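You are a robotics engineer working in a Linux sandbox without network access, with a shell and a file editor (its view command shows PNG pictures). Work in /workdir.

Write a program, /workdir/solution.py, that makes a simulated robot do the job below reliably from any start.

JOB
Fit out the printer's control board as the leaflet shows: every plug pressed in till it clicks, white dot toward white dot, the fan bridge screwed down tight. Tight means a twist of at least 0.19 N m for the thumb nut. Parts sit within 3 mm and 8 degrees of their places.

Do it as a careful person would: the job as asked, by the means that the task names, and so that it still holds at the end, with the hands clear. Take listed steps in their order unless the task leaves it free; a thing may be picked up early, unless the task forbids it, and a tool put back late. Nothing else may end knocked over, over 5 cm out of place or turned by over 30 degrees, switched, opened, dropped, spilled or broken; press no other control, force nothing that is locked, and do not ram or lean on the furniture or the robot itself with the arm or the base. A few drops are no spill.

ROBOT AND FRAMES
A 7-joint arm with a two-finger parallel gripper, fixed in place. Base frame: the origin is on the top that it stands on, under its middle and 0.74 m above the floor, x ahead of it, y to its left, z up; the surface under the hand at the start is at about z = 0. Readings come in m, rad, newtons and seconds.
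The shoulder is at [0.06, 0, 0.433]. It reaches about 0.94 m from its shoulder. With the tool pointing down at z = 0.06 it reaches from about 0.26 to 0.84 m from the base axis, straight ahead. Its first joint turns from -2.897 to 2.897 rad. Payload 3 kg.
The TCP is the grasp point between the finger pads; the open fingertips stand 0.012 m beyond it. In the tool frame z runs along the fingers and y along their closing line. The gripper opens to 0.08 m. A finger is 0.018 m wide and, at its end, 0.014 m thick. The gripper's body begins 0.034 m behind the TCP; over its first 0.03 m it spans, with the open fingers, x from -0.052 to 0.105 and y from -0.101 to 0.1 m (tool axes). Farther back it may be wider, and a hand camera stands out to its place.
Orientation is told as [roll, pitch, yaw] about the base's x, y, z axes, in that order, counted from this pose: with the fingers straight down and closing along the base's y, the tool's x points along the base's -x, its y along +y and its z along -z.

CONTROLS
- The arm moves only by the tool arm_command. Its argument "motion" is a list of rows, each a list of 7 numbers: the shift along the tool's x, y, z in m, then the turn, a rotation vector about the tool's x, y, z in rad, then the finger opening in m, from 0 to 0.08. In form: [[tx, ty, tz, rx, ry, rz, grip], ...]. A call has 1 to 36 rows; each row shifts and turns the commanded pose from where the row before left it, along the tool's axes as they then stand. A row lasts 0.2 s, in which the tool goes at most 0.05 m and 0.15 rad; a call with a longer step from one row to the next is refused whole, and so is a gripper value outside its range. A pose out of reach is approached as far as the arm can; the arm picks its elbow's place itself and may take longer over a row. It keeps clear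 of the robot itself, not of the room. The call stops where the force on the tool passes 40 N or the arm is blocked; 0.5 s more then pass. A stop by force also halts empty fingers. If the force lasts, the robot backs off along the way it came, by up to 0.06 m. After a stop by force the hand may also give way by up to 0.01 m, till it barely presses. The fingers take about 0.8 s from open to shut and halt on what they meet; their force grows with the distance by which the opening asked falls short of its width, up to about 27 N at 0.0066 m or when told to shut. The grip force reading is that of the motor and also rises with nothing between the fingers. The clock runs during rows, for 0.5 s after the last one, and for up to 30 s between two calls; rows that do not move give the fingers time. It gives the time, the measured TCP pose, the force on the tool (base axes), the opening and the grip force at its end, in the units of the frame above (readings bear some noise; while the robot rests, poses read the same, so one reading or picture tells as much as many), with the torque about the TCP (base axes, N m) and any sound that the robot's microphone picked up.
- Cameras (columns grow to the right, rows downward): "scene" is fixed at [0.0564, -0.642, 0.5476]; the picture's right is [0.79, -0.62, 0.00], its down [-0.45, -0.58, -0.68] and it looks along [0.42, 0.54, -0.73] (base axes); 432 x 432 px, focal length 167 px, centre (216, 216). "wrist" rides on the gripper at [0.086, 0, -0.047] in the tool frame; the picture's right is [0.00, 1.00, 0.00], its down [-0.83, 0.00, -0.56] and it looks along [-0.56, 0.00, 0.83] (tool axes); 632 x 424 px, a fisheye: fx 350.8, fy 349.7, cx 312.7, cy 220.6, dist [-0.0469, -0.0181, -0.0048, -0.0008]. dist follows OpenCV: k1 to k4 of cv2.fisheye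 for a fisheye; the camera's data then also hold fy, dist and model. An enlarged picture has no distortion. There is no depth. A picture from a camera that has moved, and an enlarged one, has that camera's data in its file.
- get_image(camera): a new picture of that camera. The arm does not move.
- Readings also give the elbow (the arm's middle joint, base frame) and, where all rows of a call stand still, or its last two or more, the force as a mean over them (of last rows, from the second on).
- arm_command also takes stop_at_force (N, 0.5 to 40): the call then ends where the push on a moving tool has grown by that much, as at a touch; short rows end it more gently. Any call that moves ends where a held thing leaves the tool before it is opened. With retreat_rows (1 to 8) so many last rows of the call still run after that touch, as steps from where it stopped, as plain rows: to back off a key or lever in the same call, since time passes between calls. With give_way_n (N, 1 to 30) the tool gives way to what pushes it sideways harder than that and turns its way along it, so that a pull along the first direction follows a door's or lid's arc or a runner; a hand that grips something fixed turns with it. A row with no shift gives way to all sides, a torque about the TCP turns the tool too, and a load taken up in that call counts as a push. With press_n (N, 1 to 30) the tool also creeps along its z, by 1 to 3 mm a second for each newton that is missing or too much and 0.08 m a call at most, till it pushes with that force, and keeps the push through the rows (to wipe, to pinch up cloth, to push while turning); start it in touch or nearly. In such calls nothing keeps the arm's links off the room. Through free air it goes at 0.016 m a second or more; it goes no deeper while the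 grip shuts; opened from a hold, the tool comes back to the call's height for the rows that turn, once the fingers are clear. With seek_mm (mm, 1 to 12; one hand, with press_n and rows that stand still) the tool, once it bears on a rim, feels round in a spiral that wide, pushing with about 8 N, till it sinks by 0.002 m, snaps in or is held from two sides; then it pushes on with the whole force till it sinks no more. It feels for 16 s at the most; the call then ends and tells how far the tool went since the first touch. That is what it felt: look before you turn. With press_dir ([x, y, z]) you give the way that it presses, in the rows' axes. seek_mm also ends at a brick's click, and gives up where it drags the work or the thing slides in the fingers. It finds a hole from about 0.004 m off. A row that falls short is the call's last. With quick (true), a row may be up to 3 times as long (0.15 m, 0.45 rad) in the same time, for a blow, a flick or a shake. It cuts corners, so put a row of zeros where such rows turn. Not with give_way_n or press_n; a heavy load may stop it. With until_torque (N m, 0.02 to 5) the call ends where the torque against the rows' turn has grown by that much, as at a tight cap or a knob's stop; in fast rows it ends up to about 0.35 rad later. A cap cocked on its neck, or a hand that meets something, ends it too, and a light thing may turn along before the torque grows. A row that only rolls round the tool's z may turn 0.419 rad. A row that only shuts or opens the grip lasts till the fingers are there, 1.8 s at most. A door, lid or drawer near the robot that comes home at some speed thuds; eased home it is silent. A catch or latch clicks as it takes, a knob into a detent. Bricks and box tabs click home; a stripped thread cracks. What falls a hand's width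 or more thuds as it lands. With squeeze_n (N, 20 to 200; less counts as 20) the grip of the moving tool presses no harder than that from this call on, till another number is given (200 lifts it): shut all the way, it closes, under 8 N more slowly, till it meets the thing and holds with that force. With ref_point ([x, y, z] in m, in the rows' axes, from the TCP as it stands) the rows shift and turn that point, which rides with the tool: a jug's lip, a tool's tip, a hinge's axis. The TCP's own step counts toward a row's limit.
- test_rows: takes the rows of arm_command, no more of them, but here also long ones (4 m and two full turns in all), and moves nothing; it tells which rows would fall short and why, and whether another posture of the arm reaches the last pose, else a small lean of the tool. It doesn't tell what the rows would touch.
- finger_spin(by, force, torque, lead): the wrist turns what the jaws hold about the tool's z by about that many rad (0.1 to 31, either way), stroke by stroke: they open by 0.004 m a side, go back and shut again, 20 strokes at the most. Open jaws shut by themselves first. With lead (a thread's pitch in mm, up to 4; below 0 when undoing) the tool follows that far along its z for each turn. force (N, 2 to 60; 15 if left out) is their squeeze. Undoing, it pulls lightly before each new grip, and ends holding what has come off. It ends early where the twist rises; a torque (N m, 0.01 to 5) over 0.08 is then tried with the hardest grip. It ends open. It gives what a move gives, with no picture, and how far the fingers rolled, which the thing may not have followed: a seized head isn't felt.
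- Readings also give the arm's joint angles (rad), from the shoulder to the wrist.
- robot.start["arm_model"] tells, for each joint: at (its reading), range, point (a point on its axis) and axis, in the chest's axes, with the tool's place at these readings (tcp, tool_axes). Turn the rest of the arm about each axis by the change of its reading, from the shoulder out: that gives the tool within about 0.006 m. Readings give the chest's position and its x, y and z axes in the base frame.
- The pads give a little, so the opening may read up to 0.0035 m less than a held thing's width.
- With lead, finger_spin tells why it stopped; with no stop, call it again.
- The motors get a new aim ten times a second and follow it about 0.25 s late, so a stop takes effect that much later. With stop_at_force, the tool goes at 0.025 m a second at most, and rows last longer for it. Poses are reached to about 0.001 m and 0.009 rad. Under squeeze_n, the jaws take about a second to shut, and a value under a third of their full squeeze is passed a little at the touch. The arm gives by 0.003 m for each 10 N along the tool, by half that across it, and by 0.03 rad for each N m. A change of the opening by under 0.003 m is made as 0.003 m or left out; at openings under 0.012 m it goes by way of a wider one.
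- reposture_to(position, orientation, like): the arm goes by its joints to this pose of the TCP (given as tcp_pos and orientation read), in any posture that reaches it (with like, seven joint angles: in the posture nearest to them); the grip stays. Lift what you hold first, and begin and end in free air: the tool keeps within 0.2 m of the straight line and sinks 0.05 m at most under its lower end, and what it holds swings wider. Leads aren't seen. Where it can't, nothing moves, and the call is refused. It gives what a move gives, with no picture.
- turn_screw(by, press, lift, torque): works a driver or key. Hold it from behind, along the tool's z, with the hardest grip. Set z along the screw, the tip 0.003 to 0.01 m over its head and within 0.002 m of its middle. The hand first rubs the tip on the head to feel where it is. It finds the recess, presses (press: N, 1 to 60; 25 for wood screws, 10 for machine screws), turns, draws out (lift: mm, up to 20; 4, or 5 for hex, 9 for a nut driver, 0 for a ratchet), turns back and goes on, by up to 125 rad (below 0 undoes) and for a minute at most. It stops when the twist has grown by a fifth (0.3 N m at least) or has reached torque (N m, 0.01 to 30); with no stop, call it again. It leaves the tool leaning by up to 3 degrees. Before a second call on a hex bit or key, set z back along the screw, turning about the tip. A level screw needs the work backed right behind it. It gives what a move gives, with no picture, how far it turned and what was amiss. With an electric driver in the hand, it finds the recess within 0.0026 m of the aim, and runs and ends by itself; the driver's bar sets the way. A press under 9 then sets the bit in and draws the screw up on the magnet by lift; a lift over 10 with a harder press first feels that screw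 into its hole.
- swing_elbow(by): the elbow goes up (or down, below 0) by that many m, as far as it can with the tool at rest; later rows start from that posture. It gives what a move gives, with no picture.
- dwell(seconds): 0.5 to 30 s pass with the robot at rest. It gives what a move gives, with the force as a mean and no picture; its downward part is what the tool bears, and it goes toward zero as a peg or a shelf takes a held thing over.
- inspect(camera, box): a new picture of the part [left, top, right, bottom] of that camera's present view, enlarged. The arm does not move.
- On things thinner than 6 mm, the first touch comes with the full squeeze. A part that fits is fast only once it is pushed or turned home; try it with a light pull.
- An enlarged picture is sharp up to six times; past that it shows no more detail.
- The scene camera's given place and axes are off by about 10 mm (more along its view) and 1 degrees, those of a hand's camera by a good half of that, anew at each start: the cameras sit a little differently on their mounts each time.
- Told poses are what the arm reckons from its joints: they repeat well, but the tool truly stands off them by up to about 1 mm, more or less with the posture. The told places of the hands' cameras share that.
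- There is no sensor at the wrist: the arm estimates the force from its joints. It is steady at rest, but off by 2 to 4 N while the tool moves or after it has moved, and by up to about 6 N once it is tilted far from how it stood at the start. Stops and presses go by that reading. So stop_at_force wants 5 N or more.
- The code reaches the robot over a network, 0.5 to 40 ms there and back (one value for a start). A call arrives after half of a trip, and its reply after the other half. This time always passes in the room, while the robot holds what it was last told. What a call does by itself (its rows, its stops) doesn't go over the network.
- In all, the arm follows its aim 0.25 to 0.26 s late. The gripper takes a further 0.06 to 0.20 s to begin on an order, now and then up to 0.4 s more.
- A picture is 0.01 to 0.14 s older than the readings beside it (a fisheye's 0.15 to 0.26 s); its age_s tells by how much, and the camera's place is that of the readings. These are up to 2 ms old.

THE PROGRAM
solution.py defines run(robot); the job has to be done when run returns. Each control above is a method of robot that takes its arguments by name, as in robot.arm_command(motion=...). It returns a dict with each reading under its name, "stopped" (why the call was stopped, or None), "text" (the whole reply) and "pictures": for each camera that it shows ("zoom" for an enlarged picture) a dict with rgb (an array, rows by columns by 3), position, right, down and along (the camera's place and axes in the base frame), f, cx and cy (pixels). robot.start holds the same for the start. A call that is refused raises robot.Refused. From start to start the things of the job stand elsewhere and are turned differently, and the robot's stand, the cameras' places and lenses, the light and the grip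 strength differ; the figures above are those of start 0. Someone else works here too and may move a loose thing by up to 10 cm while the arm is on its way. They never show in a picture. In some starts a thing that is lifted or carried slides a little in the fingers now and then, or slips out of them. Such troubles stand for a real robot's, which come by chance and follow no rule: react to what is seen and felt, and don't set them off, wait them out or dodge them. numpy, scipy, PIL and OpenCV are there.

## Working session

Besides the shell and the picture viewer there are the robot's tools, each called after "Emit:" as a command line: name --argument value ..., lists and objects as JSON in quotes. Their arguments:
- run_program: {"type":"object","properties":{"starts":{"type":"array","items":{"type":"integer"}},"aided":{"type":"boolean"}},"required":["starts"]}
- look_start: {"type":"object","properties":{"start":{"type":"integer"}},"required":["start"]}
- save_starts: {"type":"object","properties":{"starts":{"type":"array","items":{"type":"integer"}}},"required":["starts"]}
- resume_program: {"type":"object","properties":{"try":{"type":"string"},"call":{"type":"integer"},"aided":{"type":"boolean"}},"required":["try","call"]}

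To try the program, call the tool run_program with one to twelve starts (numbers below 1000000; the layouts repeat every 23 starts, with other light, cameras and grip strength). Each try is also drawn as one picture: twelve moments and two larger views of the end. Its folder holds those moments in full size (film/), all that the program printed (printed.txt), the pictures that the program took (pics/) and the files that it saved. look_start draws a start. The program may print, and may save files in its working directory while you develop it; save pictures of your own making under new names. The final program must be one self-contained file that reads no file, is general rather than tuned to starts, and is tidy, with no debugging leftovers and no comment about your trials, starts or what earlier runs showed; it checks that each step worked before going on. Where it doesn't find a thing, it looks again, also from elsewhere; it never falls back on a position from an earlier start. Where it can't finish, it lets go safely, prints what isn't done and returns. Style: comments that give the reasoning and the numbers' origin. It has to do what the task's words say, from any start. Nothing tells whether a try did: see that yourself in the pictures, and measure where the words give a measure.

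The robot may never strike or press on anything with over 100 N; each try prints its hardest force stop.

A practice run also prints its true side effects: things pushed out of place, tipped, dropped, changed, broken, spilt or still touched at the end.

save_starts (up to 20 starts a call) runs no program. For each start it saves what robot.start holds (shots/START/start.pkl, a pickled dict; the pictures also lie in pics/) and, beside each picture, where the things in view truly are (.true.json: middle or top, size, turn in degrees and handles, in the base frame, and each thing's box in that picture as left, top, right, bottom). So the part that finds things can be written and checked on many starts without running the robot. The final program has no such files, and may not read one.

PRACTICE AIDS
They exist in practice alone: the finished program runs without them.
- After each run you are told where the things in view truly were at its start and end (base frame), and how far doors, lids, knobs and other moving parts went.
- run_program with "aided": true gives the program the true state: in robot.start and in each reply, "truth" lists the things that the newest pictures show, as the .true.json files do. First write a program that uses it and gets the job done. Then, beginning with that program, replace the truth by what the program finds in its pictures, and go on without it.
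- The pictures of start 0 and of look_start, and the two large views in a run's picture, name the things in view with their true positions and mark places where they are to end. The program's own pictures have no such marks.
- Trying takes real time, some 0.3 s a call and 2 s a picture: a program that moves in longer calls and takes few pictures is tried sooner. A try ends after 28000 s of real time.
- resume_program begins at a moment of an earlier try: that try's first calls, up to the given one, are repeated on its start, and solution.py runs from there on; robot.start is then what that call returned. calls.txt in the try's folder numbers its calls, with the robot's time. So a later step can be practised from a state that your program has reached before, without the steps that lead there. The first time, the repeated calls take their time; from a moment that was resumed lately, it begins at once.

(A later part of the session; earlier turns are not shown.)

View /workdir/runs/003_start0/film.png

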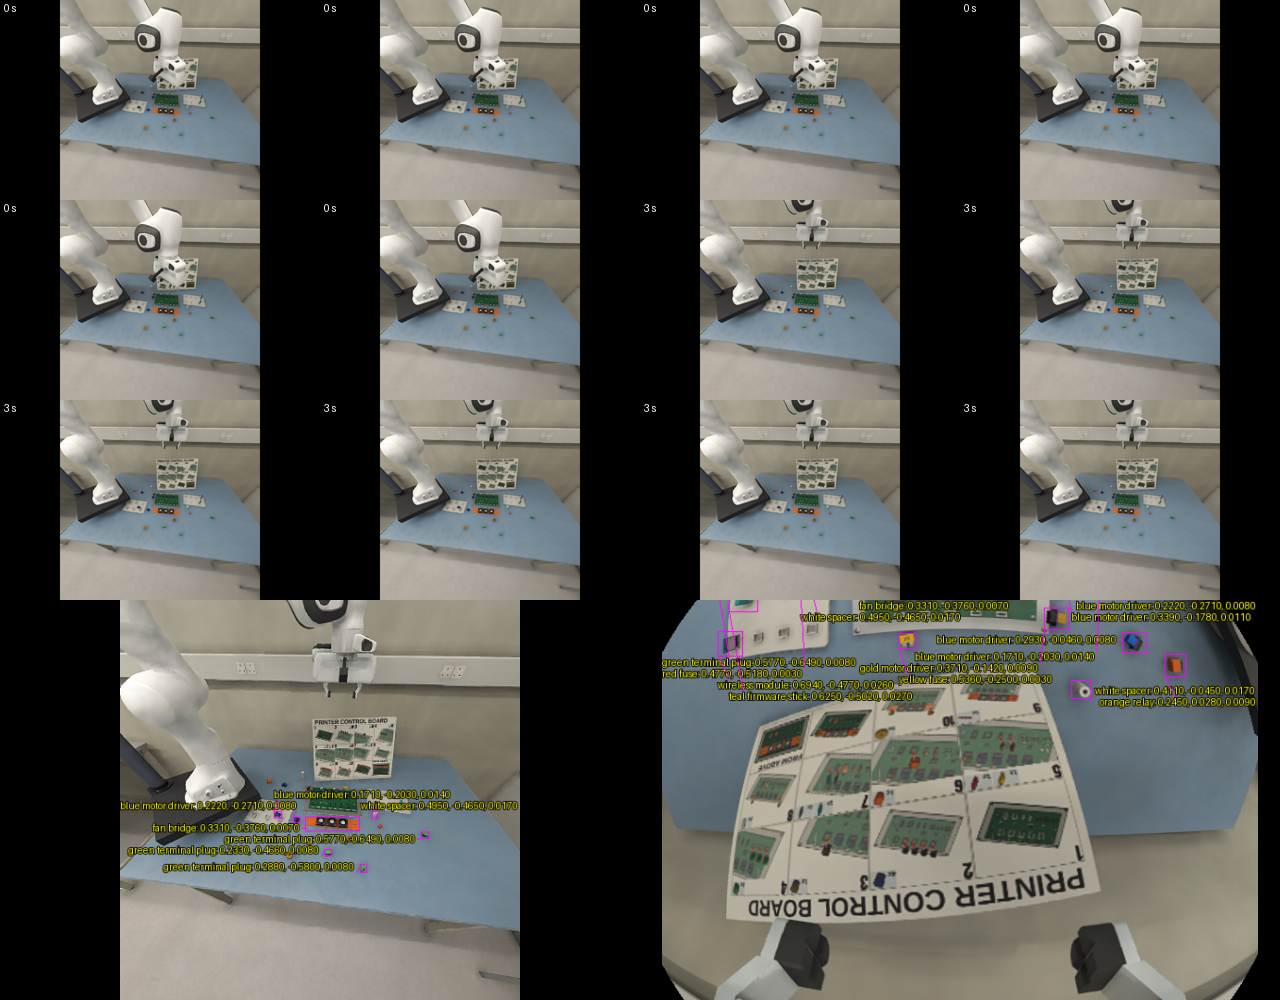

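```bash
cd /workdir; cat > dev/ex.py <<'EOF'
import numpy as np, cv2, os, sys, pickle
from scipy.spatial.transform import Rotation as Rot
R0=np.diag([-1.,1,-1])
def pose(r): return np.array(r['tcp_pos']), Rot.from_euler('xyz',r['orientation']).as_matrix()@R0
def Rz(a): return Rot.from_euler('z',a,degrees=True).as_matrix()
def Ry(a): return Rot.from_euler('y',a,degrees=True).as_matrix()
def Rx(a): return Rot.from_euler('x',a,degrees=True).as_matrix()
CAMP=np.array([0.086,0,-0.047]); CAMA=np.array([-0.5637,0,0.826])
def proj(c,P):
    P=np.atleast_2d(P)-c['position']
    x,y,z=P@c['right'],P@c['down'],P@c['along']
    if 'dist' in c:
        r=np.hypot(x,y)+1e-12; t=np.arctan2(r,z); k=c['dist']
        td=t*(1+k[0]*t**2+k[1]*t**4+k[2]*t**6+k[3]*t**8)
        return np.c_[c['cx']+c['f']*td*x/r,c['cy']+c['fy']*td*y/r]
    return np.c_[c['cx']+c['f']*x/z,c['cy']+c['f']*y/z]
class A:
    def __init__(s,robot):
        s.robot=robot; s.r=robot.start; s.g=0.08; s.log=[]
    def goto(s,p,R,g=None,**kw):
        if g is not None: s.g=g
        p=np.array(p,float)
        p0,Ra=pose(s.r)
        rv=Rot.from_matrix(Ra.T@R).as_rotvec()
        n=int(max(1,np.ceil(np.linalg.norm(p-p0)/0.04),np.ceil(np.linalg.norm(rv)/0.14)))
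        rows=[]
        for i in range(n):
            Ri=Ra@Rot.from_rotvec(rv*i/n).as_matrix()
            rows.append([*(Ri.T@(p-p0)/n),*(rv/n),s.g])
        rows+= [[0]*6+[s.g]]*2
        s.r=s.robot.arm_command(motion=[[float(x) for x in q] for q in rows],**kw)
        p1,R1=pose(s.r)
        print('goto',p.round(4),'err',((p1-p)*1000).round(1),(Rot.from_matrix(R1@R.T).as_rotvec()*1000).round(0),s.r['stopped'],s.r['joint angles'],s.r['contact_force'])
        return s.r
    def lookat(s,P,R,d):
        s.goto(np.array(P)-R@(CAMP+CAMA*d),R)
    def pic(s,name=None,cam='wrist'):
        r=s.robot.get_image(camera=cam); c=r['pictures'][cam]
        s.log.append(dict(name=name,c=c,r={k:v for k,v in s.r.items() if k!='pictures'},truth=r.get('truth')))
        return c
    def zoom(s,box,name=None,cam='wrist'):
        r=s.robot.inspect(camera=cam,box=[int(round(b)) for b in box]); c=r['pictures']['zoom']
        print(r['text'],box,c['f'],c['cx'],c['cy'],c['rgb'].shape)
        s.log.append(dict(name=name,c=c,box=box,r={k:v for k,v in s.r.items() if k!='pictures'},truth=r.get('truth')))
        return c
    def save(s): pickle.dump(s.log,open('log.pkl','wb'))
EOF
cat > solution.py <<'EOF'
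import sys; sys.path.insert(0,'/workdir/dev')
from ex import *
def run(robot):
    a=A(robot)
    R=Rz(45)@Ry(-25)@R0
    a.goto([0.42,-0.28,0.36],Rz(45)@R0)
    a.goto([0.47,-0.24,0.34],R)
    a.pic()
    for y in (20,130,240):
        for x in (90,200,310,420):
            a.zoom([x,y,x+130,y+130])
    a.save()
EOF
```

```text
(no output)
```

Emit:
run_program --starts '[0]' --aided true

```text
start 0: the program ran to its end; ended at 4 s after 15 calls; force stops 0; side effects: none; picture: runs/004_start0/film.png
truly, at the start (base frame, m): fan bridge middle [0.331, -0.376, 0.007], turned -45.0 degrees; white spacer middle [0.411, -0.045, 0.017], turned -120.0 degrees; white spacer middle [0.495, -0.465, 0.017], turned 52.0 degrees; blue motor driver middle [0.222, -0.271, 0.008], turned 120.0 degrees; blue motor driver middle [0.339, -0.178, 0.011], turned 153.0 degrees; blue motor driver middle [0.293, -0.046, 0.008], turned -70.0 degrees; blue motor driver middle [0.171, -0.203, 0.014], turned -59.0 degrees; gold motor driver middle [0.371, -0.142, 0.009], turned 135.0 degrees; green terminal plug middle [0.233, -0.466, 0.008], turned 148.0 degrees; green terminal plug middle [0.577, -0.649, 0.008], turned -82.0 degrees; green terminal plug middle [0.288, -0.58, 0.008], turned -158.0 degrees; red fuse middle [0.477, -0.518, 0.003], turned -81.0 degrees; yellow fuse middle [0.536, -0.25, 0.003], turned 57.0 degrees; orange relay middle [0.245, 0.028, 0.009], turned 149.0 degrees; wireless module middle [0.694, -0.477, 0.026], turned -50.0 degrees; teal firmware stick middle [0.625, -0.502, 0.027], turned -50.0 degrees
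truly, at the end (base frame, m): fan bridge middle [0.331, -0.376, 0.007], turned -45.0 degrees; white spacer middle [0.411, -0.045, 0.017], turned -120.0 degrees; white spacer middle [0.495, -0.465, 0.017], turned 52.0 degrees; blue motor driver middle [0.222, -0.271, 0.008], turned 120.0 degrees; blue motor driver middle [0.339, -0.178, 0.011], turned 153.0 degrees; blue motor driver middle [0.293, -0.046, 0.008], turned -70.0 degrees; blue motor driver middle [0.171, -0.203, 0.014], turned -59.0 degrees; gold motor driver middle [0.371, -0.142, 0.009], turned 135.0 degrees; green terminal plug middle [0.233, -0.466, 0.008], turned 148.0 degrees; green terminal plug middle [0.577, -0.649, 0.008], turned -82.0 degrees; green terminal plug middle [0.288, -0.58, 0.008], turned -158.0 degrees; yellow fuse middle [0.536, -0.25, 0.003], turned 57.0 degrees; orange relay middle [0.245, 0.028, 0.009], turned 149.0 degrees; wireless module middle [0.694, -0.477, 0.026], turned -50.0 degrees; teal firmware stick middle [0.625, -0.502, 0.027], turned -50.0 degrees; thumb nut middle [0.118, -0.389, 0.007], turned 56.0 degrees
goto [ 0.42 -0.28  0.36] err [-0.1  0.   0.1] [-1. -4.  2.] None [-0.714, -0.18, 0.052, 2.473, 0.014, 0.845, -1.459] [-0.5, -1.5, -0.8]
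goto [ 0.47 -0.24  0.34] err [ 0.7 -0.2 -0.5] [-5.  2. -4.] None [-0.609, -0.094, -0.026, 2.464, 0.611, 0.799, -1.855] [-0.4, -1.7, -0.8]
2.70 times; it has an f, cx and cy of its own [90, 20, 220, 150] 948.7 893.8 819.8 (632, 632, 3)
3.66 times; it has an f, cx and cy of its own [200, 20, 330, 150] 1282.5 530.1 894.8 (632, 632, 3)
3.57 times; it has an f, cx and cy of its own [310, 20, 440, 150] 1254.1 40.2 889.0 (632, 632, 3)
2.47 times; it has an f, cx and cy of its own [420, 20, 550, 150] 866.2 -279.6 794.6 (632, 632, 3)
3.49 times; it has an f, cx and cy of its own [90, 130, 220, 260] 1222.7 964.5 429.7 (632, 632, 3)
4.56 times; it has an f, cx and cy of its own [200, 130, 330, 260] 1598.4 550.4 443.3 (632, 632, 3)
4.49 times; it has an f, cx and cy of its own [310, 130, 440, 260] 1573.5 12.5 443.1 (632, 632, 3)
3.28 times; it has an f, cx and cy of its own [420, 130, 550, 260] 1149.1 -365.7 426.5 (632, 632, 3)
3.13 times; it has an f, cx and cy of its own [90, 240, 220, 370] 1099.2 930.4 -28.7 (632, 632, 3)
4.22 times; it has an f, cx and cy of its own [200, 240, 330, 370] 1481.2 545.1 -82.2 (632, 632, 3)
4.16 times; it has an f, cx and cy of its own [310, 240, 440, 370] 1458.3 19.1 -80.9 (632, 632, 3)
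2.91 times; it has an f, cx and cy of its own [420, 240, 550, 370] 1021.3 -324.6 -15.7 (632, 632, 3)
```

```bash
cd /workdir; python3 -c "
import pickle,cv2,numpy as np
L=pickle.load(open('runs/004_start0/log.pkl','rb'))
cv2.imwrite('pics/a.jpg',L[0]['c']['rgb'][::-1,::-1,::-1])
z=[l['c']['rgb'] for l in L[1:]]
m=np.vstack([np.hstack(z[i*4:i*4+4]) for i in range(3)])[::-1,::-1,::-1]
cv2.imwrite('pics/b.jpg',cv2.resize(m,None,fx=0.7,fy=0.7,interpolation=cv2.INTER_AREA))
"
```

```text
(no output)
```

View /workdir/pics/b.jpg

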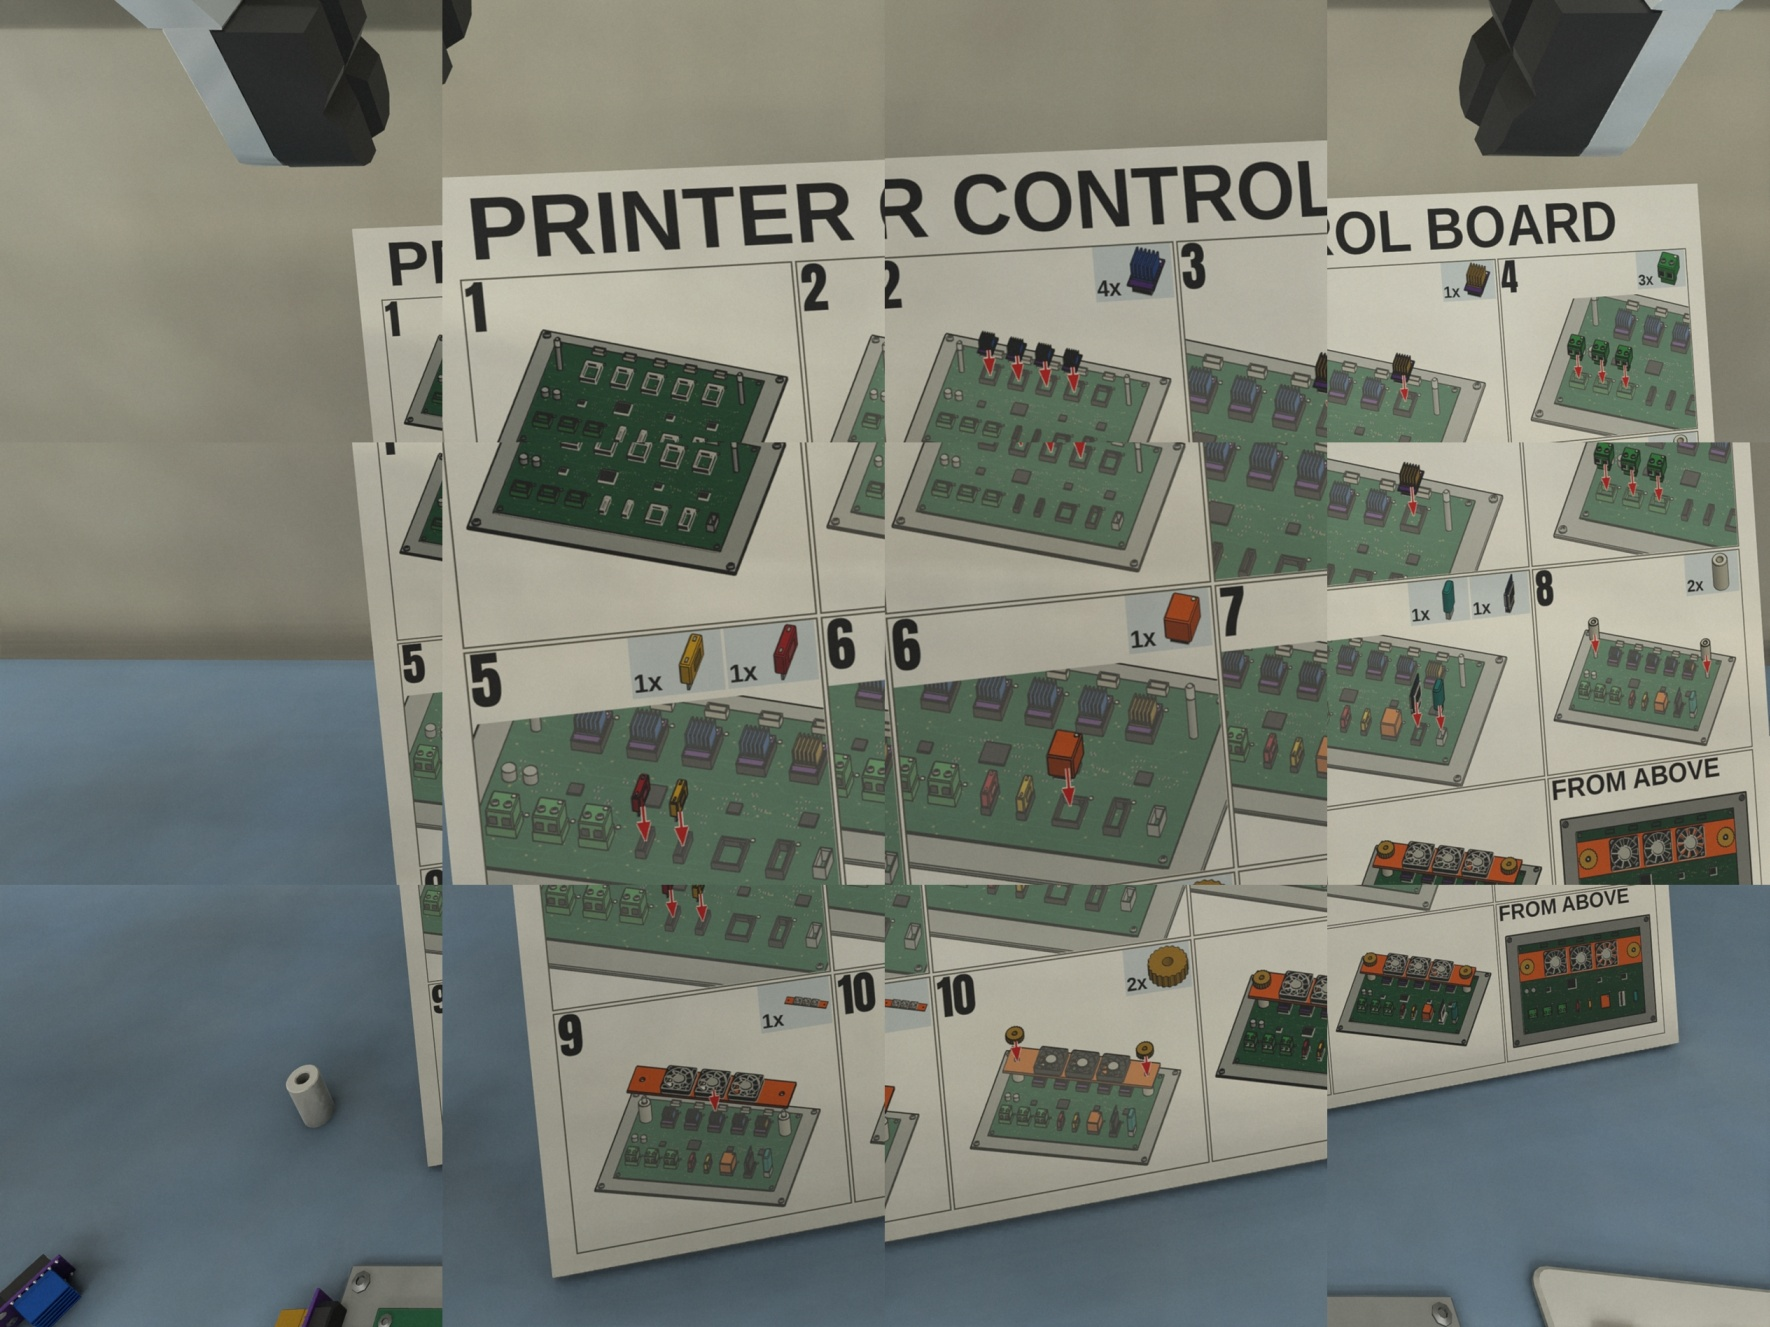

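```bash
cd /workdir
cat > solution.py <<'EOF'
import sys; sys.path.insert(0,'/workdir/dev')
from ex import *
def run(robot):
    a=A(robot)
    R=Rz(45)@Ry(34.3)@R0
    a.goto([0.36,-0.34,0.3],Rz(45)@R0)
    a.lookat([0.42,-0.29,0.0],R,0.30)
    a.pic('board')
    a.zoom([140,50,490,400],'board')
    a.lookat([0.42,-0.29,0.0],R,0.22)
    a.pic('board')
    for y in (80,210):
        for x in (110,240,370):
            a.zoom([x,y,x+150,y+150],'boardz')
    def part(name,P,yaw,pitch=34.3,d=0.16):
        a.lookat(P,Rz(yaw)@Ry(pitch)@R0,d)
        a.zoom([312-52,220-52,312+52,220+52],name)
    for n,P in [('blue',[0.222,-0.271,0.008]),('blue',[0.339,-0.178,0.011]),('gold',[0.371,-0.142,0.009]),('yellow',[0.536,-0.25,0.003]),('red',[0.477,-0.518,0.003]),('green',[0.288,-0.58,0.008]),('green',[0.233,-0.466,0.008]),('nut',[0.118,-0.389,0.007]),('spacer',[0.495,-0.465,0.017]),('stick',[0.625,-0.502,0.027]),('wifi',[0.694,-0.477,0.026]),('green',[0.577,-0.649,0.008])]:
        part(n,P,-45,20,0.17)
        part(n,P,-90,-15,0.19)
    a.save()
EOF
```

```text
(no output)
```

Emit:
run_program --starts '[0]' --aided true

```text
start 0: the program ran to its end; ended at 69 s after 60 calls; force stops 0; side effects: none; picture: runs/005_start0/film.png
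truly, at the start (base frame, m): fan bridge middle [0.331, -0.376, 0.007], turned -45.0 degrees; white spacer middle [0.411, -0.045, 0.017], turned -120.0 degrees; white spacer middle [0.495, -0.465, 0.017], turned 52.0 degrees; blue motor driver middle [0.222, -0.271, 0.008], turned 120.0 degrees; blue motor driver middle [0.339, -0.178, 0.011], turned 153.0 degrees; blue motor driver middle [0.293, -0.046, 0.008], turned -70.0 degrees; blue motor driver middle [0.171, -0.203, 0.014], turned -59.0 degrees; gold motor driver middle [0.371, -0.142, 0.009], turned 135.0 degrees; green terminal plug middle [0.233, -0.466, 0.008], turned 148.0 degrees; green terminal plug middle [0.577, -0.649, 0.008], turned -82.0 degrees; green terminal plug middle [0.288, -0.58, 0.008], turned -158.0 degrees; red fuse middle [0.477, -0.518, 0.003], turned -81.0 degrees; yellow fuse middle [0.536, -0.25, 0.003], turned 57.0 degrees; orange relay middle [0.245, 0.028, 0.009], turned 149.0 degrees; wireless module middle [0.694, -0.477, 0.026], turned -50.0 degrees; teal firmware stick middle [0.625, -0.502, 0.027], turned -50.0 degrees
truly, at the end (base frame, m): fan bridge middle [0.331, -0.376, 0.007], turned -45.0 degrees; white spacer middle [0.495, -0.465, 0.017], turned 52.0 degrees; blue motor driver middle [0.222, -0.271, 0.008], turned 120.0 degrees; blue motor driver middle [0.171, -0.203, 0.014], turned -59.0 degrees; green terminal plug middle [0.233, -0.466, 0.008], turned 148.0 degrees; green terminal plug middle [0.577, -0.649, 0.008], turned -82.0 degrees; green terminal plug middle [0.288, -0.58, 0.008], turned -158.0 degrees; red fuse middle [0.477, -0.518, 0.003], turned -81.0 degrees; wireless module middle [0.694, -0.477, 0.026], turned -50.0 degrees; teal firmware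 stick middle [0.625, -0.502, 0.027], turned -50.0 degrees; thumb nut middle [0.118, -0.389, 0.007], turned 56.0 degrees; thumb nut middle [0.33, -0.478, 0.007], turned 105.0 degrees; plug holder middle [0.623, -0.445, 0.006], turned -50.0 degrees
 and cy of its own [260, 168, 364, 272] 2086.4 320.0 319.6 (632, 632, 3)
goto [ 0.1341 -0.4051  0.0981] err [ 0.  -0.8  0.7] [-1. -1.  0.] None [-0.543, 0.642, -0.672, 2.407, 0.463, 0.595, -0.826] [0.4, -1.3, 0.1]
5.95 times; it has an f, cx and cy of its own [260, 168, 364, 272] 2086.4 320.0 319.6 (632, 632, 3)
goto [ 0.118  -0.3402  0.1077] err [ 0.1  0.2 -0.4] [4. 2. 3.] None [-0.693, 0.489, -0.438, 2.555, 2.445, 0.119, -1.936] [-0.4, -1.6, 0.2]
5.95 times; it has an f, cx and cy of its own [260, 168, 364, 272] 2086.4 320.0 319.6 (632, 632, 3)
goto [ 0.5111 -0.4811  0.1081] err [-0.2 -0.4  0.8] [-1.  3. -1.] None [-0.433, 1.096, -0.543, 1.3, 0.501, 1.246, -0.271] [-1.1, -2.1, 0.9]
5.95 times; it has an f, cx and cy of its own [260, 168, 364, 272] 2086.4 320.0 319.6 (632, 632, 3)
goto [ 0.495  -0.4162  0.1177] err [ 0.  -0.3  0.3] [-5. -7.  2.] None [0.035, 0.887, -0.689, 2.028, 0.892, 0.358, 0.312] [-0.6, -1.7, 0.9]
5.95 times; it has an f, cx and cy of its own [260, 168, 364, 272] 2086.4 320.0 319.6 (632, 632, 3)
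goto [ 0.6411 -0.5181  0.1181] err [-26.   18.8  -0.6] [-100.  -47. -139.] None [-0.565, 1.419, -0.508, 0.592, 0.527, 1.452, 0.073] [-2.0, -1.3, -0.4]
5.95 times; it has an f, cx and cy of its own [260, 168, 364, 272] 2086.4 320.0 319.6 (632, 632, 3)
goto [ 0.625  -0.4532  0.1277] err [-0.1 -0.6 -0.3] [ 5.  4. -1.] None [-0.031, 1.131, -0.754, 1.506, 0.733, 0.668, 0.602] [-0.4, -1.4, 0.4]
5.95 times; it has an f, cx and cy of its own [260, 168, 364, 272] 2086.4 320.0 319.6 (632, 632, 3)
goto [ 0.7101 -0.4931  0.1171] err [-37.   16.4   4.3] [-251.  -94. -319.] None [-0.497, 1.478, -0.567, 0.492, 0.564, 1.358, 0.36] [-0.5, -0.7, -1.0]
5.95 times; it has an f, cx and cy of its own [260, 168, 364, 272] 2086.4 320.0 319.6 (632, 632, 3)
goto [ 0.694  -0.4282  0.1267] err [ 0.4 -0.1 -0.2] [ 2. -7.  2.] None [-0.023, 1.255, -0.789, 1.255, 0.726, 0.792, 0.745] [1.6, 0.0, 0.8]
5.95 times; it has an f, cx and cy of its own [260, 168, 364, 272] 2086.4 320.0 319.6 (632, 632, 3)
goto [ 0.5931 -0.6651  0.0991] err [ 54.9 134.5  16. ] [-325. -136. -434.] None [-0.593, 1.543, -0.572, 0.393, 0.55, 1.297, 0.435] [0.0, -1.0, -0.1]
5.95 times; it has an f, cx and cy of its own [260, 168, 364, 272] 2086.4 320.0 319.6 (632, 632, 3)
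goto [ 0.577  -0.6002  0.1087] err [1.1 0.2 0.8] [-0. -4.  1.] None [-0.414, 1.307, -0.677, 1.098, 0.658, 0.752, 0.525] [0.6, 1.2, -0.4]
5.95 times; it has an f, cx and cy of its own [260, 168, 364, 272] 2086.4 320.0 319.6 (632, 632, 3)
```

```bash
cd /workdir; cat > dev/mont.py <<'EOF'
import cv2,numpy as np
def mont(ims,cols,path,size=None,labels=None):
    out=[]
    for i,im in enumerate(ims):
        if im.ndim==2: im=np.dstack([im]*3)
        im=np.ascontiguousarray(im[:,:,::-1])
        if size: im=cv2.resize(im,size if isinstance(size,tuple) else (size,size),interpolation=cv2.INTER_AREA)
        im=im.copy()
        cv2.putText(im,str(labels[i] if labels else i),(3,14),0,0.45,(0,255,255),1,cv2.LINE_AA)
        out.append(im)
    while len(out)%cols: out.append(out[0]*0)
    cv2.imwrite(path,np.vstack([np.hstack(out[i:i+cols]) for i in range(0,len(out),cols)]))
EOF
python3 -c "
import sys; sys.path.insert(0,'dev')
from mont import *
import pickle
L=pickle.load(open('runs/005_start0/log.pkl','rb'))
mont([l['c']['rgb'] for l in L if l['name']=='boardz'],3,'pics/a.jpg')
P=[l for l in L if 'board' not in l['name']]
mont([l['c']['rgb'] for l in P[:12]],4,'pics/b.jpg',440)
mont([l['c']['rgb'] for l in P[12:]],4,'pics/c.jpg',440)
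"
```

```text
(no output)
```

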